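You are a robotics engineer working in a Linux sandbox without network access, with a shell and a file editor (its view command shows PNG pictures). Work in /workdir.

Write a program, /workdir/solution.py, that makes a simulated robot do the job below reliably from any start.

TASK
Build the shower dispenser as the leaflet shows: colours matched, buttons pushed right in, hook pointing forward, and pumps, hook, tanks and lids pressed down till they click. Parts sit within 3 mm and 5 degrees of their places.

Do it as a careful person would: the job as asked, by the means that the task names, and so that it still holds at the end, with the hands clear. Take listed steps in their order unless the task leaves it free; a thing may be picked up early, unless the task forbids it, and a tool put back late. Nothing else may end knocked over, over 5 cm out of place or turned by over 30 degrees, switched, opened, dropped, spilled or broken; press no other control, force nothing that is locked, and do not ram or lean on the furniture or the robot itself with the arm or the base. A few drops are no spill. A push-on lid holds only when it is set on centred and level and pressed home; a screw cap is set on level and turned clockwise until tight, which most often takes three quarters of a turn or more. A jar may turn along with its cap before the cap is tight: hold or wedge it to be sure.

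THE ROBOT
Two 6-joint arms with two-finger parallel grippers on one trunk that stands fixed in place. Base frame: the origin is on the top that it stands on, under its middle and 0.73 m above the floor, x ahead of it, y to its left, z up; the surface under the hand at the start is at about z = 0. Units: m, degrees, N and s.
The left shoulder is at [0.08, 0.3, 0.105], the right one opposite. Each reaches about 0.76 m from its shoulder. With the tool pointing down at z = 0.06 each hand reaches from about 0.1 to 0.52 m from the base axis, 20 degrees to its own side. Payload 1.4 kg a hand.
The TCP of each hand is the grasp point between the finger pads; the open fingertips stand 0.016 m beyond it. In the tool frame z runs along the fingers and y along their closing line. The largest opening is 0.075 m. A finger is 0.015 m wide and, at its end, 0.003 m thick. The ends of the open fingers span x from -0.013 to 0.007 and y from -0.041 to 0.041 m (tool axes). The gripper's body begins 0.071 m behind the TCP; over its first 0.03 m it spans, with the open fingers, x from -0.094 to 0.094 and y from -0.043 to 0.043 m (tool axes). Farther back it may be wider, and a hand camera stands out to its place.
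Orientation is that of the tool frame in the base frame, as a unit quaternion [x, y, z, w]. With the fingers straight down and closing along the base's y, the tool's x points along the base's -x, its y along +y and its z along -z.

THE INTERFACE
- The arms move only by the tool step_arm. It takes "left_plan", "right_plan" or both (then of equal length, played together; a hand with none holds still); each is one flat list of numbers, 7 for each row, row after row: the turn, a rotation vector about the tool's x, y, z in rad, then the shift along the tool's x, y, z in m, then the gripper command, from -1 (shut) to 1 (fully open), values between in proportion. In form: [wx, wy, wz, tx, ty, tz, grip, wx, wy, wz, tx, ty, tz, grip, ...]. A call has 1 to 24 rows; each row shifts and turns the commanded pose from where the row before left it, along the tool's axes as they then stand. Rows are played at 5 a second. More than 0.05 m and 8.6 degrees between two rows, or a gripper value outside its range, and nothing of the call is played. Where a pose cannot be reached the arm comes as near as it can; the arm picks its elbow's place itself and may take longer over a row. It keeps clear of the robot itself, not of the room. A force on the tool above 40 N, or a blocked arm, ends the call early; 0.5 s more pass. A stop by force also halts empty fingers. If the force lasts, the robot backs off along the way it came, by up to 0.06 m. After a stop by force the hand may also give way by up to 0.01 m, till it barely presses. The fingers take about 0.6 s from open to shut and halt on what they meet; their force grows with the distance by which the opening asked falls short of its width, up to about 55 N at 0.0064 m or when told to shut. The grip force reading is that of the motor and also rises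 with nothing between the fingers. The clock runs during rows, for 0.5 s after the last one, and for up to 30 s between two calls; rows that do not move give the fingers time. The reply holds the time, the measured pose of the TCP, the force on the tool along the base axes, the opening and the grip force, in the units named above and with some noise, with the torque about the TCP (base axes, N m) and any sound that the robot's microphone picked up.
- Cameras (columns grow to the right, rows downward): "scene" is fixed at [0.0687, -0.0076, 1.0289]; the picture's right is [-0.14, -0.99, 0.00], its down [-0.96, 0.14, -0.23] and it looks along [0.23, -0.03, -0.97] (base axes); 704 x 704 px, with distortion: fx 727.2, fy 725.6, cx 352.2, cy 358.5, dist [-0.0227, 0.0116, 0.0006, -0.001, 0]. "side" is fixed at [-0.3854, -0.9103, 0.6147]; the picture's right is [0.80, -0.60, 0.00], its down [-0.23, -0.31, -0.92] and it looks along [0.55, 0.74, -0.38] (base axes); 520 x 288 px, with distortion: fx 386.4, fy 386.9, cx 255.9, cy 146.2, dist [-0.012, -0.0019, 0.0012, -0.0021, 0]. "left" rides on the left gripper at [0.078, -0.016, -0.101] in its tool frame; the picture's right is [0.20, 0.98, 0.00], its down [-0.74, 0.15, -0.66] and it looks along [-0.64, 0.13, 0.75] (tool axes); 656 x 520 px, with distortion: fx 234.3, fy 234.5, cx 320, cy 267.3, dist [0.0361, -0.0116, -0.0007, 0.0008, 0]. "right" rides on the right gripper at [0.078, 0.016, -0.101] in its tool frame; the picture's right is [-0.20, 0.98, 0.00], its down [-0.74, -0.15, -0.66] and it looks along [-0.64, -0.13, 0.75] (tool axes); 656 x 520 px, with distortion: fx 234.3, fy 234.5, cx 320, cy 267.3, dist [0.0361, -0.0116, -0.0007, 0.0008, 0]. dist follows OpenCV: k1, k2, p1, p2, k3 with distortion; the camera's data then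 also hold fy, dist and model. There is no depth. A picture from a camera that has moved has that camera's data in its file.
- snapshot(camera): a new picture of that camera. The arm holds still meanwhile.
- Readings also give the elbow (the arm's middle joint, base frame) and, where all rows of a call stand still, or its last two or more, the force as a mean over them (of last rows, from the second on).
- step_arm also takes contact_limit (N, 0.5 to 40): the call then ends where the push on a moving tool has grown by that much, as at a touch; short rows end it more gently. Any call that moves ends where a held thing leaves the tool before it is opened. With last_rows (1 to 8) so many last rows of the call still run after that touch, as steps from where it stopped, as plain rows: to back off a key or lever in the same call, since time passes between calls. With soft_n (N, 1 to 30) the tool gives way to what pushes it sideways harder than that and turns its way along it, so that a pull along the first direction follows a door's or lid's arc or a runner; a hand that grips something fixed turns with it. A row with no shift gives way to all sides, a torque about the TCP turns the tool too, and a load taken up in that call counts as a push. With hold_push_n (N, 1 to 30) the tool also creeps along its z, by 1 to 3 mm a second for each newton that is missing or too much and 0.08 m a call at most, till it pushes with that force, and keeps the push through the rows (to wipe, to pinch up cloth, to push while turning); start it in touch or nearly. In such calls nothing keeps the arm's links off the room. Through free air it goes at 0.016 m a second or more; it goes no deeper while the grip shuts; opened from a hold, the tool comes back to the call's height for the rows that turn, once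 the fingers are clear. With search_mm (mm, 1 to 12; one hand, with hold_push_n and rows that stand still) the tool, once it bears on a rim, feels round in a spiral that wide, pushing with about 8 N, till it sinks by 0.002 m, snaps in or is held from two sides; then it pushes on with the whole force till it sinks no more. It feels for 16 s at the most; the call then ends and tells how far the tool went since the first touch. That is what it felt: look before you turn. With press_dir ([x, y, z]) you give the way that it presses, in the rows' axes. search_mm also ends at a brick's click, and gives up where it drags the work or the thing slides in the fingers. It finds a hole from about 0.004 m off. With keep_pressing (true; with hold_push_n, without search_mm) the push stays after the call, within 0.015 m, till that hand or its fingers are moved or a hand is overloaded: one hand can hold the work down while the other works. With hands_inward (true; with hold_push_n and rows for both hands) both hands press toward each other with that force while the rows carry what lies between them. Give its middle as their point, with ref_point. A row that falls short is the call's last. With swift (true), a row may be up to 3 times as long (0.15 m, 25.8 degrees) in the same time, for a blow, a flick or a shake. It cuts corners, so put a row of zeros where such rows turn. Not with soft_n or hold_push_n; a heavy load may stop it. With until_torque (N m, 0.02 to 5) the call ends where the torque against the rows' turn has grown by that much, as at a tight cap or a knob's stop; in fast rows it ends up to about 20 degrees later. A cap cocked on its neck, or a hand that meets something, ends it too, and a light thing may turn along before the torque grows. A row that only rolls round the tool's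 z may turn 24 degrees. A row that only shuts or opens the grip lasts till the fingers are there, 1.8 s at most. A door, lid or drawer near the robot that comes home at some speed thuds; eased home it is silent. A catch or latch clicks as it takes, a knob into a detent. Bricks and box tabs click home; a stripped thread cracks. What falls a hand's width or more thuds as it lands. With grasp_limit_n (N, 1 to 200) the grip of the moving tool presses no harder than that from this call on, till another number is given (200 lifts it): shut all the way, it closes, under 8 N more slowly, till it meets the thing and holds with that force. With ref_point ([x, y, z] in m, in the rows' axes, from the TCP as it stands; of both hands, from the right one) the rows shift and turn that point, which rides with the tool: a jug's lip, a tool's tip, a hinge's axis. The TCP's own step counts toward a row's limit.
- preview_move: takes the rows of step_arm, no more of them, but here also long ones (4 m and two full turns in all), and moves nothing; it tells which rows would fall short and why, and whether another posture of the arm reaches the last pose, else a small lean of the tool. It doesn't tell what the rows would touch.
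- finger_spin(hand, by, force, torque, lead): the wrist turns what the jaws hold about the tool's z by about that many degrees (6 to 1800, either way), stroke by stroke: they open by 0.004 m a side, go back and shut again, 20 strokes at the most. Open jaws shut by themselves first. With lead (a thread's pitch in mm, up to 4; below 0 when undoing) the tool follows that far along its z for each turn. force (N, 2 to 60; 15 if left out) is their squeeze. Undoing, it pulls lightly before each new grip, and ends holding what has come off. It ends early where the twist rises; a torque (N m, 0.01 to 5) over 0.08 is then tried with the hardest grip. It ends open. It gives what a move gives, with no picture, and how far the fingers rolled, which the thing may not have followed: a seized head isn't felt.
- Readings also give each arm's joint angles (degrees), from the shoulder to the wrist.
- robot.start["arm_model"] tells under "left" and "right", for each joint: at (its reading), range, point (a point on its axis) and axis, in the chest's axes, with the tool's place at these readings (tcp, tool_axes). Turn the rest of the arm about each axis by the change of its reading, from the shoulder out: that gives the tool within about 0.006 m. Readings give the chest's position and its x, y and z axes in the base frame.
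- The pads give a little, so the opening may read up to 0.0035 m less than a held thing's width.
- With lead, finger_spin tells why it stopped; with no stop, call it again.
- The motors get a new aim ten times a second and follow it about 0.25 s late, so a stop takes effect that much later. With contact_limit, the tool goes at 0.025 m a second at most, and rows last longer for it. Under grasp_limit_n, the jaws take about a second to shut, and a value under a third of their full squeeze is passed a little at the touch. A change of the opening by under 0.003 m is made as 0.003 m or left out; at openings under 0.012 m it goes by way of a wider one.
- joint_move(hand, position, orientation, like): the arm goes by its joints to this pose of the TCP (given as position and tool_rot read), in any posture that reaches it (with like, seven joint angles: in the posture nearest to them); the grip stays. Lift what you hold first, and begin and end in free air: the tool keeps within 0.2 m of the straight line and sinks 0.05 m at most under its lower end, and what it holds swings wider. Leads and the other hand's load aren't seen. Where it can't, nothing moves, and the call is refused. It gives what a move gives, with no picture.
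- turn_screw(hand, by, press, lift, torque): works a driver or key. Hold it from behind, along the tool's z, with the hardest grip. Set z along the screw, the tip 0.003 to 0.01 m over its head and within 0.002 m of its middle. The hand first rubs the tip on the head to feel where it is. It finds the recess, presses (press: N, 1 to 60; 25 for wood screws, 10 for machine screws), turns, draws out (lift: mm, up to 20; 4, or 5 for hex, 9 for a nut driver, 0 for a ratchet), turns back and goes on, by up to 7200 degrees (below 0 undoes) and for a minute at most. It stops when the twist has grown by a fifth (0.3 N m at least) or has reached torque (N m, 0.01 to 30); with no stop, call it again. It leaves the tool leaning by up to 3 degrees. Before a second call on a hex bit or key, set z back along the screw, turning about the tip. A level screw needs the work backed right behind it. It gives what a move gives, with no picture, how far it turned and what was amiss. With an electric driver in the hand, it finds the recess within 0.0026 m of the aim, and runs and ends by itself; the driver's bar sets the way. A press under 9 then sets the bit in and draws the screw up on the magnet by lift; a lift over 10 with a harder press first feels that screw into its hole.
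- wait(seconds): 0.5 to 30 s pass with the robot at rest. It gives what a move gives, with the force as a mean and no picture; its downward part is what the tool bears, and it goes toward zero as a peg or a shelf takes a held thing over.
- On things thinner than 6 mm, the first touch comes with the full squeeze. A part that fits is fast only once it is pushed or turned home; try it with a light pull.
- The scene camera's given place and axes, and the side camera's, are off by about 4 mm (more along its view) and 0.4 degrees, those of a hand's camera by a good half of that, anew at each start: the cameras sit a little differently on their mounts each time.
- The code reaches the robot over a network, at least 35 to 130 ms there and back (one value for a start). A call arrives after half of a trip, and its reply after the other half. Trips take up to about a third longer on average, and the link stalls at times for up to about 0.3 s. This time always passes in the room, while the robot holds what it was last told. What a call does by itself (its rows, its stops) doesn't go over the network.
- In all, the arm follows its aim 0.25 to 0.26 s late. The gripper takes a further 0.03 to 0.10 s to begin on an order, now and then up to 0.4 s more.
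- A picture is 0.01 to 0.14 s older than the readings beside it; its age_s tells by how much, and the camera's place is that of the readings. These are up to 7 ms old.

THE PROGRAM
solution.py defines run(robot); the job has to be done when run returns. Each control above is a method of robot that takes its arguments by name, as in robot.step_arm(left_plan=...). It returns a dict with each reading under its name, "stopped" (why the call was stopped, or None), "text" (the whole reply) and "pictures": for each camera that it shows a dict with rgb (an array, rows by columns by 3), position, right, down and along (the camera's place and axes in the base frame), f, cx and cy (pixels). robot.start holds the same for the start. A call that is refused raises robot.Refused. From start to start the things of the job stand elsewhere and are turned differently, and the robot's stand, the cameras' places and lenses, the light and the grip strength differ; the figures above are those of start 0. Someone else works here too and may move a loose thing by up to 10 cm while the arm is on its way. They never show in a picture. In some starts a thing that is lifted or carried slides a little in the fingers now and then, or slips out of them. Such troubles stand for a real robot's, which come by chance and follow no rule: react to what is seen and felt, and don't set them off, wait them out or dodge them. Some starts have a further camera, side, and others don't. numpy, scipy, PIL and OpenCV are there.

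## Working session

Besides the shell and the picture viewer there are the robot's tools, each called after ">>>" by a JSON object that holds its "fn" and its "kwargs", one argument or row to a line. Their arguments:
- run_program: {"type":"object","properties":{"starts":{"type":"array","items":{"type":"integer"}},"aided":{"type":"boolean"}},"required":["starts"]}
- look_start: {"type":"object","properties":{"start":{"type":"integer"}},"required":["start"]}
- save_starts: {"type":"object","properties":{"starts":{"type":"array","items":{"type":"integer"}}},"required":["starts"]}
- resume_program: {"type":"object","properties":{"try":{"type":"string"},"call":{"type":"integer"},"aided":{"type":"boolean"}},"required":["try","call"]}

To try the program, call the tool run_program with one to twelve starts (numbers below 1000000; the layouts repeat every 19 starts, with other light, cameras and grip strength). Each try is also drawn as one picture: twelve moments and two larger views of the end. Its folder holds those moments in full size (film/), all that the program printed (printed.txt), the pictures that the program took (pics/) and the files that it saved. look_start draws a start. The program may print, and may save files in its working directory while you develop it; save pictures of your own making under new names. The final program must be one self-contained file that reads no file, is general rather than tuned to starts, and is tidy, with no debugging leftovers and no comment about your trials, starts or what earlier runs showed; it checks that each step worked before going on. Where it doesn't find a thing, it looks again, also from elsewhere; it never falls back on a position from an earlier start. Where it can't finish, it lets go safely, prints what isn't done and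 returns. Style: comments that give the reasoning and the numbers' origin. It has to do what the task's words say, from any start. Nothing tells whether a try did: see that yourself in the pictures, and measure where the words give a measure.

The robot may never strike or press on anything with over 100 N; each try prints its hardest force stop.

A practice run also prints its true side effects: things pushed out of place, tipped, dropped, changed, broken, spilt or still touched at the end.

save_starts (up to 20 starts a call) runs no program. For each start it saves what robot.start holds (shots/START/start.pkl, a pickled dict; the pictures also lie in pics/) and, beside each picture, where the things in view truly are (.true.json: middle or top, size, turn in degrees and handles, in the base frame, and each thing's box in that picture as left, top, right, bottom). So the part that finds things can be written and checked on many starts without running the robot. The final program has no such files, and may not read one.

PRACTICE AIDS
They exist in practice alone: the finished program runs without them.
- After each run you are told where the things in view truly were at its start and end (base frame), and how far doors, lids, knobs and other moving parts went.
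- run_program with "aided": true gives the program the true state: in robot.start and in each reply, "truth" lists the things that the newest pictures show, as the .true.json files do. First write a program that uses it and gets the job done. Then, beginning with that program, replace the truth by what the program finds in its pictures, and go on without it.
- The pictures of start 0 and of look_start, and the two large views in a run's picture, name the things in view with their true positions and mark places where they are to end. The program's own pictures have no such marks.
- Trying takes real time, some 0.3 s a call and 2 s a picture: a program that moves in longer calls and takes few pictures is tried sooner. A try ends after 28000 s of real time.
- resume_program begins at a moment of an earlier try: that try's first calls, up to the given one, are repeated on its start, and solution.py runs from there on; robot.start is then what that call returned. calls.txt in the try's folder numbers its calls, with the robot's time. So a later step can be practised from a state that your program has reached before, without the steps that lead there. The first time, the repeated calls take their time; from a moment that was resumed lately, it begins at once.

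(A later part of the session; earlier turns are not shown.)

>>> {"fn": "run_program", "kwargs": {
  "starts": [1188,1189,1190,1191,1192,1193,1194,1195,1196,1197,1198,1199],
  "aided": false
}}

```text
start 1188: the program ran to its end; ended at 1758 s after 743 calls; force stops 0; side effects: none; picture: runs/039_start1188/film.png
truly, at the start (base frame, m): blue push button middle [0.198, -0.425, 0.023], turned 169.0 degrees; pink push button middle [0.237, 0.105, 0.023], turned -90.0 degrees; green push button middle [0.224, 0.166, 0.023], turned -161.0 degrees; pump unit middle [0.293, 0.158, 0.024], turned 110.0 degrees; blue shampoo tank middle [0.431, -0.262, 0.039], turned -57.0 degrees; blue tank lid middle [0.322, 0.23, 0.021], turned -90.0 degrees; pump unit middle [0.424, -0.125, 0.024], turned 118.0 degrees; pink conditioner tank middle [0.426, 0.151, 0.039], turned 2.0 degrees; pink tank lid middle [0.445, -0.407, 0.021], turned 92.0 degrees; pump unit middle [0.353, -0.338, 0.024], turned -155.0 degrees; green body wash tank middle [0.413, 0.069, 0.039], turned 64.0 degrees; green tank lid middle [0.316, -0.439, 0.02], turned -115.0 degrees; flannel hook middle [0.256, -0.341, 0.02], turned -102.0 degrees; small yellow t-shirt middle [0.407, 0.429, 0.028], its own corners (two of the hem, then the upper outer ends) [[0.344, 0.447, 0.002], [0.373, 0.36, 0.002], [0.403, 0.333, 0.001], [0.363, 0.511, 0.001]], the middle of its top edge [0.507, 0.408, 0.002], 20% lying open; dispenser body middle [0.318, -0.088, 0.057], turned -90.0 degrees; brown work board middle [0.322, -0.075, 0.01], turned -90.0 degrees
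truly, at the end (base frame, m): blue push button middle [0.281, -0.011, 0.037], turned -90.0 degrees; pink push button middle [0.281, -0.076, 0.037], turned -90.0 degrees; green push button middle [0.281, -0.14, 0.037], turned 90.0 degrees; pump unit middle [0.326, -0.14, 0.055], turned 141.0 degrees; blue shampoo tank middle [0.326, -0.012, 0.11], turned 90.0 degrees; blue tank lid middle [0.326, -0.012, 0.16], turned -89.0 degrees; pump unit middle [0.326, -0.076, 0.055], turned -156.0 degrees; pink conditioner tank middle [0.326, -0.076, 0.11], turned 90.0 degrees; pink tank lid middle [0.326, -0.076, 0.16], turned -90.0 degrees; pump unit middle [0.326, -0.012, 0.055], turned -169.0 degrees; green body wash tank middle [0.326, -0.14, 0.11], turned 90.0 degrees; green tank lid middle [0.326, -0.14, 0.16], turned 90.0 degrees; flannel hook middle [0.31, -0.186, 0.062], turned -89.0 degrees
Setback: the green button has shifted in the fingers.
All parts are in their places.

start 1189: the program ran to its end; ended at 1598 s after 663 calls; force stops 0; side effects: none; picture: runs/039_start1189/film.png
truly, at the start (base frame, m): blue push button middle [0.164, -0.175, 0.023], turned -57.0 degrees; pink push button middle [0.157, 0.204, 0.023], turned 168.0 degrees; green push button middle [0.146, 0.36, 0.023], turned 170.0 degrees; pump unit middle [0.332, 0.011, 0.024], turned -76.0 degrees; blue shampoo tank middle [0.332, -0.11, 0.039], turned 9.0 degrees; blue tank lid middle [0.272, 0.38, 0.021], turned -90.0 degrees; pump unit middle [0.452, 0.314, 0.012], turned 19.0 degrees; pink conditioner tank middle [0.357, 0.322, 0.039], turned 141.0 degrees; pink tank lid middle [0.332, -0.279, 0.021], turned -6.0 degrees; pump unit middle [0.478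, -0.211, 0.012], turned 54.0 degrees; green body wash tank middle [0.366, 0.216, 0.039], turned -96.0 degrees; green tank lid middle [0.272, -0.2, 0.021], turned -90.0 degrees; flannel hook middle [0.184, -0.115, 0.036], turned -90.0 degrees; dispenser leaflet middle [0.542, 0.061, 0.133], turned -92.0 degrees; dispenser body middle [0.268, 0.062, 0.057], turned -90.0 degrees; brown work board middle [0.272, 0.075, 0.01], turned -90.0 degrees
truly, at the end (base frame, m): blue push button middle [0.23, 0.14, 0.037], turned -90.0 degrees; pink push button middle [0.229, 0.075, 0.037], turned 90.0 degrees; green push button middle [0.229, 0.012, 0.037], turned -90.0 degrees; pump unit middle [0.274, 0.012, 0.055], turned 13.0 degrees; blue shampoo tank middle [0.275, 0.14, 0.11], turned 89.0 degrees; blue tank lid middle [0.275, 0.14, 0.16], turned 89.0 degrees; pump unit middle [0.275, 0.14, 0.055], turned 171.0 degrees; pink conditioner tank middle [0.274, 0.076, 0.11], turned -179.0 degrees; pink tank lid middle [0.275, 0.076, 0.16], turned -89.0 degrees; pump unit middle [0.274, 0.076, 0.055], turned -153.0 degrees; green body wash tank middle [0.274, 0.012, 0.11], turned -90.0 degrees; green tank lid middle [0.274, 0.012, 0.16], turned -91.0 degrees; flannel hook middle [0.259, -0.035, 0.062], turned -90.0 degrees; small yellow t-shirt middle [0.357, 0.579, 0.028], its own corners (two of the hem, then the upper outer ends) [[0.294, 0.597, 0.002], [0.323, 0.51, 0.002], [0.353, 0.483, 0.001], [0.313, 0.661, 0.001]], the middle of its top edge [0.457, 0.558, 0.002], 20% lying open
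All parts are in their places.

start 1190: the program ran to its end; ended at 1569 s after 661 calls; force stops 0; side effects: none; picture: runs/039_start1190/film.png
truly, at the start (base frame, m): blue push button middle [0.288, -0.363, 0.023], turned -170.0 degrees; pink push button middle [0.271, 0.116, 0.023], turned -60.0 degrees; green push button middle [0.195, 0.258, 0.023], turned -41.0 degrees; pump unit middle [0.418, -0.132, 0.024], turned -134.0 degrees; blue shampoo tank middle [0.337, -0.199, 0.039], turned 164.0 degrees; blue tank lid middle [0.322, 0.28, 0.021], turned -90.0 degrees; pump unit middle [0.362, 0.147, 0.024], turned 107.0 degrees; pink conditioner tank middle [0.431, 0.287, 0.039], turned -104.0 degrees; pink tank lid middle [0.412, -0.325, 0.021], turned -90.0 degrees; pump unit middle [0.42, -0.381, 0.024], turned -128.0 degrees; green body wash tank middle [0.432, 0.123, 0.039], turned 40.0 degrees; green tank lid middle [0.322, -0.3, 0.021], turned -90.0 degrees; flannel hook middle [0.227, -0.28, 0.02], turned 149.0 degrees; small yellow t-shirt middle [0.407, 0.479, 0.028], its own corners (two of the hem, then the upper outer ends) [[0.344, 0.497, 0.002], [0.373, 0.41, 0.002], [0.403, 0.383, 0.001], [0.363, 0.561, 0.001]], the middle of its top edge [0.507, 0.458, 0.002], 20% lying open; dispenser body middle [0.318, -0.038, 0.057], turned -90.0 degrees; brown work board middle [0.322, -0.025, 0.01], turned -90.0 degrees
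truly, at the end (base frame, m): blue push button middle [0.28, 0.04, 0.037], turned 90.0 degrees; pink push button middle [0.28, -0.025, 0.037], turned -90.0 degrees; green push button middle [0.28, -0.088, 0.037], turned -90.0 degrees; pump unit middle [0.325, -0.024, 0.055], turned -155.0 degrees; blue shampoo tank middle [0.325, 0.04, 0.11], turned 90.0 degrees; blue tank lid middle [0.325, 0.04, 0.16], turned 180.0 degrees; pump unit middle [0.325, -0.088, 0.055], turned 163.0 degrees; pink conditioner tank middle [0.325, -0.024, 0.11], turned 90.0 degrees; pink tank lid middle [0.325, -0.024, 0.16], turned -1.0 degrees; pump unit middle [0.325, 0.04, 0.055], turned 166.0 degrees; green body wash tank middle [0.325, -0.088, 0.11], turned -91.0 degrees; green tank lid middle [0.325, -0.088, 0.16], turned -91.0 degrees; flannel hook middle [0.31, -0.135, 0.062], turned -90.0 degrees
All parts are in their places.

start 1191: the program ran to its end; ended at 1837 s after 757 calls; force stops 0; side effects: none; picture: runs/039_start1191/film.png
truly, at the start (base frame, m): blue push button middle [0.248, -0.262, 0.023], turned -100.0 degrees; pink push button middle [0.26, 0.244, 0.023], turned 77.0 degrees; green push button middle [0.2, 0.3, 0.023], turned -159.0 degrees; pump unit middle [0.54, 0.398, 0.012], turned 32.0 degrees; blue shampoo tank middle [0.4, -0.204, 0.039], turned 82.0 degrees; blue tank lid middle [0.303, 0.334, 0.021], turned -19.0 degrees; pump unit middle [0.412, 0.251, 0.024], turned 176.0 degrees; pink conditioner tank middle [0.412, 0.305, 0.06], turned -90.0 degrees; pink tank lid middle [0.419, -0.32, 0.021], turned -93.0 degrees; pump unit middle [0.434, -0.114, 0.024], turned 144.0 degrees; green body wash tank middle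 [0.406, 0.178, 0.039], turned 157.0 degrees; green tank lid middle [0.326, -0.321, 0.021], turned 63.0 degrees; flannel hook middle [0.234, -0.165, 0.036], turned -90.0 degrees; small yellow t-shirt middle [0.407, 0.529, 0.028], its own corners (two of the hem, then the upper outer ends) [[0.344, 0.547, 0.002], [0.373, 0.46, 0.002], [0.403, 0.433, 0.001], [0.363, 0.611, 0.001]], the middle of its top edge [0.507, 0.508, 0.002], 20% lying open; brown work board middle [0.322, 0.025, 0.01], turned -90.0 degrees; dispenser body middle [0.317, 0.012, 0.057], turned -90.0 degrees
truly, at the end (base frame, m): blue push button middle [0.28, 0.089, 0.037], turned 90.0 degrees; pink push button middle [0.28, 0.025, 0.037], turned 90.0 degrees; green push button middle [0.28, -0.039, 0.037], turned 90.0 degrees; pump unit middle [0.325, 0.025, 0.055], turned 98.0 degrees; blue shampoo tank middle [0.325, 0.089, 0.11], turned 89.0 degrees; blue tank lid middle [0.325, 0.089, 0.16], turned 179.0 degrees; pump unit middle [0.325, 0.089, 0.055], turned -96.0 degrees; pink conditioner tank middle [0.325, 0.025, 0.11], turned -90.0 degrees; pink tank lid middle [0.325, 0.025, 0.16], turned 0.0 degrees; pump unit middle [0.325, -0.039, 0.055], turned -175.0 degrees; green body wash tank middle [0.325, -0.039, 0.11], turned -90.0 degrees; green tank lid middle [0.325, -0.039, 0.16], turned -1.0 degrees; flannel hook middle [0.31, -0.086, 0.062], turned -89.0 degrees
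Setback: the pump is not where it was.
Setback: the green button has shifted in the fingers.
Setback: the green button has shifted in the fingers.
All parts are in their places.

start 1192: the program ran to its end; ended at 1890 s after 801 calls; force stops 4, the hardest at 40 N; side effects: none; picture: runs/039_start1192/film.png
truly, at the start (base frame, m): blue push button middle [0.175, -0.229, 0.023], turned 20.0 degrees; pink push button middle [0.221, 0.249, 0.023], turned -119.0 degrees; green push button middle [0.156, 0.361, 0.023], turned 118.0 degrees; pump unit middle [0.407, -0.008, 0.024], turned 140.0 degrees; blue shampoo tank middle [0.305, -0.093, 0.039], turned 4.0 degrees; blue tank lid middle [0.272, 0.38, 0.021], turned -90.0 degrees; pump unit middle [0.342, 0.116, 0.024], turned 150.0 degrees; pink conditioner tank middle [0.392, 0.397, 0.039], turned -14.0 degrees; pink tank lid middle [0.378, -0.29, 0.02], turned -57.0 degrees; pump unit middle [0.095, 0.038, 0.012], turned 166.0 degrees; green body wash tank middle [0.39, 0.242, 0.039], turned -1.0 degrees; green tank lid middle [0.278, -0.233, 0.021], turned 83.0 degrees; flannel hook middle [0.178, -0.09, 0.02], turned 141.0 degrees; dispenser leaflet middle [0.542, 0.075, 0.133], turned -90.0 degrees; brown work board middle [0.272, 0.075, 0.01], turned -90.0 degrees; dispenser body middle [0.268, 0.062, 0.057], turned -90.0 degrees
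truly, at the end (base frame, m): blue push button middle [0.23, 0.139, 0.037], turned 90.0 degrees; pink push button middle [0.23, 0.075, 0.037], turned 90.0 degrees; green push button middle [0.23, 0.011, 0.037], turned -90.0 degrees; pump unit middle [0.275, 0.075, 0.055], turned -165.0 degrees; blue shampoo tank middle [0.276, 0.14, 0.11], turned 91.0 degrees; blue tank lid middle [0.276, 0.14, 0.161], turned 91.0 degrees; pump unit middle [0.275, 0.139, 0.055], turned -158.0 degrees; pink conditioner tank middle [0.275, 0.075, 0.11], turned -180.0 degrees; pink tank lid middle [0.275, 0.075, 0.16], turned 90.0 degrees; pump unit middle [0.275, 0.011, 0.055], turned 25.0 degrees; green body wash tank middle [0.275, 0.011, 0.11], turned -90.0 degrees; green tank lid middle [0.275, 0.011, 0.16], turned 0.0 degrees; flannel hook middle [0.26, -0.035, 0.062], turned -90.0 degrees; small yellow t-shirt middle [0.357, 0.579, 0.028], its own corners (two of the hem, then the upper outer ends) [[0.294, 0.597, 0.002], [0.323, 0.51, 0.002], [0.353, 0.483, 0.001], [0.313, 0.661, 0.001]], the middle of its top edge [0.457, 0.558, 0.002], 20% lying open
Setback: the pink tank has shifted in the fingers.
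Setback: the right arm was stopped (stopped in row 3 (right hand): the force on the tool passed its limit at 40 N (the readings are from after the stop); the commanded pose is now the measured one).
The hook is down, but no click was heard.
Setback: the left arm was stopped (stopped in row 4 (left hand): the force on the tool passed its limit at 40 N (the readings are from after the stop); the commanded pose is now the measured one).
The pink tank is down, but no click was heard.
Setback: the left arm was stopped (stopped in row 2 (left hand): the force on the tool passed its limit at 40 N (the readings are from after the stop); the commanded pose is now the measured one).
Setback: the left arm was stopped (stopped in row 4 (left hand): the force on the tool passed its limit at 40 N (the readings are from after the stop); the commanded pose is now the measured one).
The green lid is down, but no click was heard.
All parts are in their places.

start 1193: the program ran to its end; ended at 2210 s after 1001 calls; force stops 6, the hardest at 41 N; side effects: none; picture: runs/039_start1193/film.png
truly, at the start (base frame, m): blue push button middle [0.238, -0.326, 0.023], turned -46.0 degrees; pink push button middle [0.22, 0.22, 0.023], turned 1.0 degrees; green push button middle [0.224, 0.291, 0.023], turned 43.0 degrees; pump unit middle [0.32, 0.176, 0.024], turned 90.0 degrees; blue shampoo tank middle [0.441, -0.185, 0.039], turned 2.0 degrees; blue tank lid middle [0.328, 0.32, 0.021], turned 56.0 degrees; pump unit middle [0.501, 0.327, 0.012], turned -63.0 degrees; pink conditioner tank middle [0.412, 0.305, 0.06], turned -90.0 degrees; pink tank lid middle [0.424, -0.342, 0.019], turned -115.0 degrees; pump unit middle [0.37, -0.136, 0.024],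 turned -102.0 degrees; green body wash tank middle [0.401, 0.194, 0.039], turned -174.0 degrees; green tank lid middle [0.319, -0.32, 0.021], turned -82.0 degrees; flannel hook middle [0.296, -0.216, 0.02], turned 178.0 degrees; small yellow t-shirt middle [0.407, 0.529, 0.028], its own corners (two of the hem, then the upper outer ends) [[0.344, 0.547, 0.002], [0.373, 0.46, 0.002], [0.403, 0.433, 0.001], [0.363, 0.611, 0.001]], the middle of its top edge [0.507, 0.508, 0.002], 20% lying open; brown work board middle [0.322, 0.025, 0.01], turned -90.0 degrees; dispenser body middle [0.317, 0.012, 0.057], turned -90.0 degrees
truly, at the end (base frame, m): blue push button middle [0.281, 0.089, 0.037], turned -90.0 degrees; pink push button middle [0.281, 0.026, 0.037], turned 90.0 degrees; green push button middle [0.281, -0.038, 0.037], turned -90.0 degrees; pump unit middle [0.326, -0.039, 0.055], turned -157.0 degrees; blue shampoo tank middle [0.326, 0.089, 0.11], turned 179.0 degrees; blue tank lid middle [0.326, 0.089, 0.16], turned -91.0 degrees; pump unit middle [0.326, 0.089, 0.055], turned -176.0 degrees; pink conditioner tank middle [0.326, 0.025, 0.11], turned -180.0 degrees; pink tank lid middle [0.326, 0.025, 0.16], turned -90.0 degrees; pump unit middle [0.326, 0.025, 0.055], turned 170.0 degrees; green body wash tank middle [0.326, -0.038, 0.11], turned -90.0 degrees; green tank lid middle [0.326, -0.038, 0.16], turned -90.0 degrees; flannel hook middle [0.31, -0.085, 0.062], turned -90.0 degrees
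Setback: the right arm was stopped (stopped in row 5 (right hand): the force on the tool passed its limit at 40 N (the readings are from after the stop); the commanded pose is now the measured one).
Setback: the right arm was stopped (stopped in row 5 (right hand): the force on the tool passed its limit at 41 N (the readings are from after the stop); the commanded pose is now the measured one).
Setback: the right arm was stopped (stopped in row 2 (right hand): the force on the tool passed its limit at 40 N (the readings are from after the stop); the commanded pose is now the measured one).
The hook is down, but no click was heard.
Setback: the left arm was stopped (stopped in row 3 (left hand): the force on the tool passed its limit at 40 N (the readings are from after the stop); the commanded pose is now the measured one).
The pink tank is down, but no click was heard.
Setback: the right arm was stopped (stopped in row 4 (right hand): the force on the tool passed its limit at 40 N (the readings are from after the stop); the commanded pose is now the measured one).
The green tank is down, but no click was heard.
Setback: the left arm was stopped (stopped in row 4 (left hand): the force on the tool passed its limit at 40 N (the readings are from after the stop); the commanded pose is now the measured one).
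Setback: the fingers did not close on the pink lid.
Setback: the right arm was stopped (out of reach).
All parts are in their places.

start 1194: the program ran to its end; ended at 1528 s after 673 calls; force stops 0; side effects: none; picture: runs/039_start1194/film.png
truly, at the start (base frame, m): blue push button middle [0.187, -0.495, 0.023], turned 79.0 degrees; pink push button middle [0.251, -0.036, 0.023], turned -161.0 degrees; green push button middle [0.237, 0.085, 0.023], turned -90.0 degrees; pump unit middle [0.404, -0.242, 0.024], turned 64.0 degrees; blue shampoo tank middle [0.45, -0.429, 0.039], turned 1.0 degrees; blue tank lid middle [0.295, 0.146, 0.021], turned 174.0 degrees; pump unit middle [0.409, -0.176, 0.024], turned 106.0 degrees; pink conditioner tank middle [0.356, 0.051, 0.039], turned -73.0 degrees; pink tank lid middle [0.436, -0.503, 0.021], turned -81.0 degrees; pump unit middle [0.324, -0.509, 0.024], turned 154.0 degrees; green body wash tank middle [0.445, -0.057, 0.04], turned -157.0 degrees; green tank lid middle [0.322, -0.45, 0.021], turned -90.0 degrees; flannel hook middle [0.256, -0.385, 0.02], turned -147.0 degrees; small yellow t-shirt middle [0.407, 0.329, 0.028], its own corners (two of the hem, then the upper outer ends) [[0.344, 0.347, 0.002], [0.373, 0.26, 0.002], [0.403, 0.233, 0.001], [0.363, 0.411, 0.001]], the middle of its top edge [0.507, 0.308, 0.002], 20% lying open; dispenser body middle [0.318, -0.188, 0.057], turned -90.0 degrees; brown work board middle [0.322, -0.175, 0.01], turned -90.0 degrees
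truly, at the end (base frame, m): blue push button middle [0.28, -0.112, 0.037], turned 90.0 degrees; pink push button middle [0.28, -0.176, 0.037], turned -90.0 degrees; green push button middle [0.28, -0.24, 0.037], turned -90.0 degrees; pump unit middle [0.325, -0.175, 0.055], turned 143.0 degrees; blue shampoo tank middle [0.325, -0.111, 0.11], turned -90.0 degrees; blue tank lid middle [0.325, -0.111, 0.16], turned -90.0 degrees; pump unit middle [0.325, -0.239, 0.055], turned 144.0 degrees; pink conditioner tank middle [0.325, -0.175, 0.11], turned -180.0 degrees; pink tank lid middle [0.325, -0.175, 0.16], turned -90.0 degrees; pump unit middle [0.325, -0.111, 0.055], turned 150.0 degrees; green body wash tank middle [0.325, -0.239, 0.11], turned 90.0 degrees; green tank lid middle [0.325, -0.239, 0.16], turned -90.0 degrees; flannel hook middle [0.31, -0.286, 0.062], turned -89.0 degrees
Setback: the left arm was stopped (out of reach).
All parts are in their places.

start 1195: the program ran to its end; ended at 1683 s after 719 calls; force stops 0; side effects: none; picture: runs/039_start1195/film.png
truly, at the start (base frame, m): blue push button middle [0.226, -0.283, 0.023], turned -72.0 degrees; pink push button middle [0.237, 0.205, 0.023], turned -90.0 degrees; green push button middle [0.204, 0.301, 0.023], turned 19.0 degrees; pump unit middle [0.432, 0.121, 0.024], turned -31.0 degrees; blue shampoo tank middle [0.377, -0.165, 0.039], turned 81.0 degrees; blue tank lid middle [0.356, 0.353, 0.021], turned 18.0 degrees; pump unit middle [0.293, 0.193, 0.024], turned 159.0 degrees; pink conditioner tank middle [0.441, 0.307, 0.039], turned 19.0 degrees; pink tank lid middle [0.431, -0.303, 0.021], turned -150.0 degrees; pump unit middle [0.452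, -0.141, 0.024], turned -14.0 degrees; green body wash tank middle [0.441, 0.191, 0.039], turned -12.0 degrees; green tank lid middle [0.342, -0.275, 0.021], turned -147.0 degrees; flannel hook middle [0.234, -0.165, 0.036], turned -90.0 degrees; small yellow t-shirt middle [0.407, 0.529, 0.028], its own corners (two of the hem, then the upper outer ends) [[0.344, 0.547, 0.002], [0.373, 0.46, 0.002], [0.403, 0.433, 0.001], [0.363, 0.611, 0.001]], the middle of its top edge [0.507, 0.508, 0.002], 20% lying open; brown work board middle [0.322, 0.025, 0.01], turned -90.0 degrees; dispenser body middle [0.318, 0.012, 0.057], turned -90.0 degrees
truly, at the end (base frame, m): blue push button middle [0.28, 0.089, 0.037], turned 90.0 degrees; pink push button middle [0.28, 0.026, 0.037], turned -90.0 degrees; green push button middle [0.28, -0.038, 0.037], turned -90.0 degrees; pump unit middle [0.325, 0.025, 0.055], turned 175.0 degrees; blue shampoo tank middle [0.325, 0.089, 0.11], turned 90.0 degrees; blue tank lid middle [0.325, 0.089, 0.16], turned -180.0 degrees; pump unit middle [0.325, 0.089, 0.055], turned -155.0 degrees; pink conditioner tank middle [0.325, 0.025, 0.11], turned -179.0 degrees; pink tank lid middle [0.325, 0.025, 0.16], turned -89.0 degrees; pump unit middle [0.325, -0.039, 0.055], turned -153.0 degrees; green body wash tank middle [0.325, -0.039, 0.11], turned -90.0 degrees; green tank lid middle [0.325, -0.039, 0.16], turned 0.0 degrees; flannel hook middle [0.31, -0.085, 0.062], turned -90.0 degrees
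Setback: the green button has shifted in the fingers.
All parts are in their places.

start 1196: the program ran to its end; ended at 1460 s after 611 calls; force stops 0; side effects: none; picture: runs/039_start1196/film.png
truly, at the start (base frame, m): blue push button middle [0.147, -0.228, 0.023], turned 138.0 degrees; pink push button middle [0.206, 0.229, 0.023], turned 164.0 degrees; green push button middle [0.15, 0.329, 0.023], turned -23.0 degrees; pump unit middle [0.434, 0.247, 0.012], turned 0.0 degrees; blue shampoo tank middle [0.355, -0.114, 0.039], turned 136.0 degrees; blue tank lid middle [0.272, 0.38, 0.021], turned -90.0 degrees; pump unit middle [0.34, 0.149, 0.024], turned -162.0 degrees; pink conditioner tank middle [0.355, 0.318, 0.039], turned -22.0 degrees; pink tank lid middle [0.393, -0.239, 0.021], turned 128.0 degrees; pump unit middle [0.427, -0.171, 0.017], turned -26.0 degrees; green body wash tank middle [0.323, 0.224, 0.039], turned -36.0 degrees; green tank lid middle [0.263, -0.272, 0.021], turned -92.0 degrees; flannel hook middle [0.228, -0.125, 0.02], turned -122.0 degrees; dispenser leaflet middle [0.542, 0.075, 0.133], turned -90.0 degrees; dispenser body middle [0.268, 0.062, 0.057], turned -90.0 degrees; brown work board middle [0.272, 0.075, 0.01], turned -90.0 degrees
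truly, at the end (base frame, m): blue push button middle [0.23, 0.14, 0.037], turned -90.0 degrees; pink push button middle [0.23, 0.075, 0.037], turned 90.0 degrees; green push button middle [0.23, 0.011, 0.037], turned 90.0 degrees; pump unit middle [0.275, 0.139, 0.055], turned -83.0 degrees; blue shampoo tank middle [0.275, 0.139, 0.11], turned 90.0 degrees; blue tank lid middle [0.275, 0.139, 0.16], turned 90.0 degrees; pump unit middle [0.275, 0.075, 0.055], turned 172.0 degrees; pink conditioner tank middle [0.275, 0.075, 0.11], turned -180.0 degrees; pink tank lid middle [0.275, 0.075, 0.16], turned 180.0 degrees; pump unit middle [0.275, 0.011, 0.055], turned 174.0 degrees; green body wash tank middle [0.275, 0.011, 0.11], turned -90.0 degrees; green tank lid middle [0.275, 0.011, 0.16], turned -90.0 degrees; flannel hook middle [0.26, -0.035, 0.062], turned -90.0 degrees; small yellow t-shirt middle [0.357, 0.579, 0.028], its own corners (two of the hem, then the upper outer ends) [[0.294, 0.597, 0.002], [0.323, 0.51, 0.002], [0.353, 0.483, 0.001], [0.313, 0.661, 0.001]], the middle of its top edge [0.457, 0.558, 0.002], 20% lying open
All parts are in their places.

start 1197: the program ran to its end; ended at 1529 s after 636 calls; force stops 0; side effects: none; picture: runs/039_start1197/film.png
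truly, at the start (base frame, m): blue push button middle [0.257, -0.278, 0.023], turned 70.0 degrees; pink push button middle [0.255, 0.2, 0.023], turned 135.0 degrees; green push button middle [0.196, 0.261, 0.023], turned 82.0 degrees; pump unit middle [0.488, 0.269, 0.012], turned 53.0 degrees; blue shampoo tank middle [0.366, -0.174, 0.039], turned 85.0 degrees; blue tank lid middle [0.31, 0.34, 0.021], turned -80.0 degrees; pump unit middle [0.336, 0.217, 0.024], turned 64.0 degrees; pink conditioner tank middle [0.412, 0.305, 0.06], turned -90.0 degrees; pink tank lid middle [0.448, -0.261, 0.021], turned -148.0 degrees; pump unit middle [0.356, -0.303, 0.024], turned 158.0 degrees; green body wash tank middle [0.408, 0.168, 0.039], turned 168.0 degrees; green tank lid middle [0.322, -0.25, 0.021], turned -90.0 degrees; flannel hook middle [0.242, -0.149, 0.02], turned -110.0 degrees; small yellow t-shirt middle [0.407, 0.529, 0.028], its own corners (two of the hem, then the upper outer ends) [[0.344, 0.547, 0.002], [0.373, 0.46, 0.002], [0.403, 0.433, 0.001], [0.363, 0.611, 0.001]], the middle of its top edge [0.507, 0.508, 0.002], 20% lying open; brown work board middle [0.322, 0.025, 0.01], turned -90.0 degrees; dispenser body middle [0.318, 0.012, 0.057], turned -90.0 degrees
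truly, at the end (base frame, m): blue push button middle [0.28, 0.088, 0.037], turned -90.0 degrees; pink push button middle [0.28, 0.025, 0.037], turned 90.0 degrees; green push button middle [0.28, -0.039, 0.037], turned 90.0 degrees; pump unit middle [0.325, 0.025, 0.055], turned 171.0 degrees; blue shampoo tank middle [0.325, 0.089, 0.11], turned 90.0 degrees; blue tank lid middle [0.325, 0.089, 0.16], turned -89.0 degrees; pump unit middle [0.325, -0.039, 0.055], turned -168.0 degrees; pink conditioner tank middle [0.325, 0.025, 0.11], turned -180.0 degrees; pink tank lid middle [0.325, 0.025, 0.16], turned -90.0 degrees; pump unit middle [0.325, 0.089, 0.055], turned 169.0 degrees; green body wash tank middle [0.325, -0.039, 0.11], turned -90.0 degrees; green tank lid middle [0.325, -0.039, 0.16], turned 0.0 degrees; flannel hook middle [0.31, -0.086, 0.062], turned -90.0 degrees
All parts are in their places.

start 1198: the program ran to its end; ended at 1566 s after 670 calls; force stops 0; side effects: none; picture: runs/039_start1198/film.png
truly, at the start (base frame, m): blue push button middle [0.226, -0.324, 0.023], turned -95.0 degrees; pink push button middle [0.218, 0.113, 0.023], turned -90.0 degrees; green push button middle [0.252, 0.262, 0.023], turned -32.0 degrees; pump unit middle [0.415, -0.134, 0.024], turned -130.0 degrees; blue shampoo tank middle [0.42, -0.199, 0.039], turned -2.0 degrees; blue tank lid middle [0.322, 0.28, 0.021], turned -90.0 degrees; pump unit middle [0.406, -0.08, 0.024], turned -160.0 degrees; pink conditioner tank middle [0.455, 0.279, 0.039], turned -35.0 degrees; pink tank lid middle [0.352, -0.407, 0.016], turned -162.0 degrees; pump unit middle [0.488, -0.26, 0.012], turned 54.0 degrees; green body wash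 tank middle [0.393, 0.173, 0.039], turned 174.0 degrees; green tank lid middle [0.308, -0.319, 0.021], turned 180.0 degrees; flannel hook middle [0.277, -0.196, 0.02], turned -80.0 degrees; small yellow t-shirt middle [0.407, 0.479, 0.028], its own corners (two of the hem, then the upper outer ends) [[0.344, 0.497, 0.002], [0.373, 0.41, 0.002], [0.403, 0.383, 0.001], [0.363, 0.561, 0.001]], the middle of its top edge [0.507, 0.458, 0.002], 20% lying open; dispenser body middle [0.318, -0.038, 0.057], turned -90.0 degrees; brown work board middle [0.322, -0.025, 0.01], turned -90.0 degrees
truly, at the end (base frame, m): blue push button middle [0.281, 0.038, 0.037], turned 90.0 degrees; pink push button middle [0.281, -0.026, 0.037], turned -90.0 degrees; green push button middle [0.281, -0.09, 0.037], turned -90.0 degrees; pump unit middle [0.326, -0.089, 0.055], turned 179.0 degrees; blue shampoo tank middle [0.326, 0.039, 0.11], turned 90.0 degrees; blue tank lid middle [0.326, 0.039, 0.16], turned 89.0 degrees; pump unit middle [0.326, 0.039, 0.055], turned -139.0 degrees; pink conditioner tank middle [0.326, -0.025, 0.11], turned -90.0 degrees; pink tank lid middle [0.326, -0.025, 0.16], turned 0.0 degrees; pump unit middle [0.326, -0.025, 0.055], turned 43.0 degrees; green body wash tank middle [0.326, -0.089, 0.11], turned -90.0 degrees; green tank lid middle [0.326, -0.089, 0.16], turned 0.0 degrees; flannel hook middle [0.31, -0.136, 0.062], turned -90.0 degrees
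All parts are in their places.

start 1199: the program ran to its end; ended at 1373 s after 601 calls; force stops 0; side effects: none; picture: runs/039_start1199/film.png
truly, at the start (base frame, m): blue push button middle [0.274, -0.345, 0.019], turned 6.0 degrees; pink push button middle [0.234, 0.187, 0.023], turned -90.0 degrees; green push button middle [0.237, 0.285, 0.023], turned -90.0 degrees; pump unit middle [0.293, 0.221, 0.024], turned -171.0 degrees; blue shampoo tank middle [0.432, -0.167, 0.039], turned -2.0 degrees; blue tank lid middle [0.322, 0.33, 0.021], turned -90.0 degrees; pump unit middle [0.333, 0.265, 0.024], turned -88.0 degrees; pink conditioner tank middle [0.448, 0.263, 0.039], turned -11.0 degrees; pink tank lid middle [0.412, -0.275, 0.021], turned -90.0 degrees; pump unit middle [0.426, -0.351, 0.017], turned -142.0 degrees; green body wash tank middle [0.412, 0.158, 0.039], turned -44.0 degrees; green tank lid middle [0.325, -0.235, 0.021], turned 149.0 degrees; flannel hook middle [0.254, -0.186, 0.02], turned -158.0 degrees; small yellow t-shirt middle [0.407, 0.529, 0.028], its own corners (two of the hem, then the upper outer ends) [[0.344, 0.547, 0.002], [0.373, 0.46, 0.002], [0.403, 0.433, 0.001], [0.363, 0.611, 0.001]], the middle of its top edge [0.507, 0.508, 0.002], 20% lying open; brown work board middle [0.322, 0.025, 0.01], turned -90.0 degrees; dispenser body middle [0.318, 0.012, 0.057], turned -90.0 degrees
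truly, at the end (base frame, m): blue push button middle [0.28, 0.088, 0.037], turned 90.0 degrees; pink push button middle [0.28, 0.025, 0.037], turned -90.0 degrees; green push button middle [0.28, -0.039, 0.037], turned -90.0 degrees; pump unit middle [0.325, -0.039, 0.055], turned -174.0 degrees; blue shampoo tank middle [0.325, 0.089, 0.11], turned 90.0 degrees; blue tank lid middle [0.325, 0.089, 0.16], turned 90.0 degrees; pump unit middle [0.325, 0.089, 0.055], turned -180.0 degrees; pink conditioner tank middle [0.325, 0.025, 0.11], turned -90.0 degrees; pink tank lid middle [0.325, 0.025, 0.16], turned 0.0 degrees; pump unit middle [0.325, 0.025, 0.055], turned 131.0 degrees; green body wash tank middle [0.325, -0.039, 0.11], turned -90.0 degrees; green tank lid middle [0.325, -0.039, 0.16], turned 89.0 degrees; flannel hook middle [0.31, -0.086, 0.062], turned -90.0 degrees
All parts are in their places.
```

```bash
cd /workdir; md5sum solution.py v/plain_039.py; ls runs/039_start1192 runs/039_start1193; for s in 1192 1193; do echo == $s; grep -n joint_move runs/039_start$s/calls.txt | tr '\n' ';'; echo; done; cat runs/039_start1192/pics/$(ls runs/039_start1192/pics | grep json | sed -n 30p); echo; echo "true z just before pressing and at the click, traced runs:"; cat runs/038_*/trace.txt | grep -E "measure|HOME" | sed -E 's/.*(measure|HOME)(.*)true \[ *(-?[0-9]+)\. +(-?[0-9]+)\. +([0-9]+)\. *\].*/\1 \5/' | awk '$2>45' | sort | uniq -c | sort -k3,3n -k2,2
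```

```text
28510b43b46f2d6f0295aa30915be03e  solution.py
28510b43b46f2d6f0295aa30915be03e  v/plain_039.py
runs/039_start1192:
calls.txt
film
film.png
pics
printed.txt
solution.py

runs/039_start1193:
calls.txt
film
film.png
pics
printed.txt
solution.py
== 1192
702:702 1676.9 s joint_move;722:722 1722.0 s joint_move;739:739 1749.5 s joint_move;752:752 1769.9 s joint_move;
== 1193
642:642 1474.2 s joint_move;738:738 1642.6 s joint_move;752:752 1667.0 s joint_move;773:773 1713.5 s joint_move;794:794 1760.2 s joint_move;813:813 1799.2 s joint_move;927:927 2017.0 s joint_move;
{"position": [0.2408, 0.0317, 0.2088], "right": [0.1315, -0.9726, 0.192], "down": [-0.9815, -0.1549, -0.1126], "along": [0.1393, -0.1736, -0.9749], "f": 234.3, "cx": 320.0, "cy": 267.3, "fy": 234.5, "dist": [0.0361, -0.0116, -0.0007, 0.0008, 0], "model": "radial", "age_s": 0.044}
true z just before pressing and at the click, traced runs:
     36 HOME 55
     36 measure 56
     12 HOME 62
     12 measure 63
     36 HOME 110
     36 measure 110
     37 measure 111
     36 HOME 160
     36 measure 161
```

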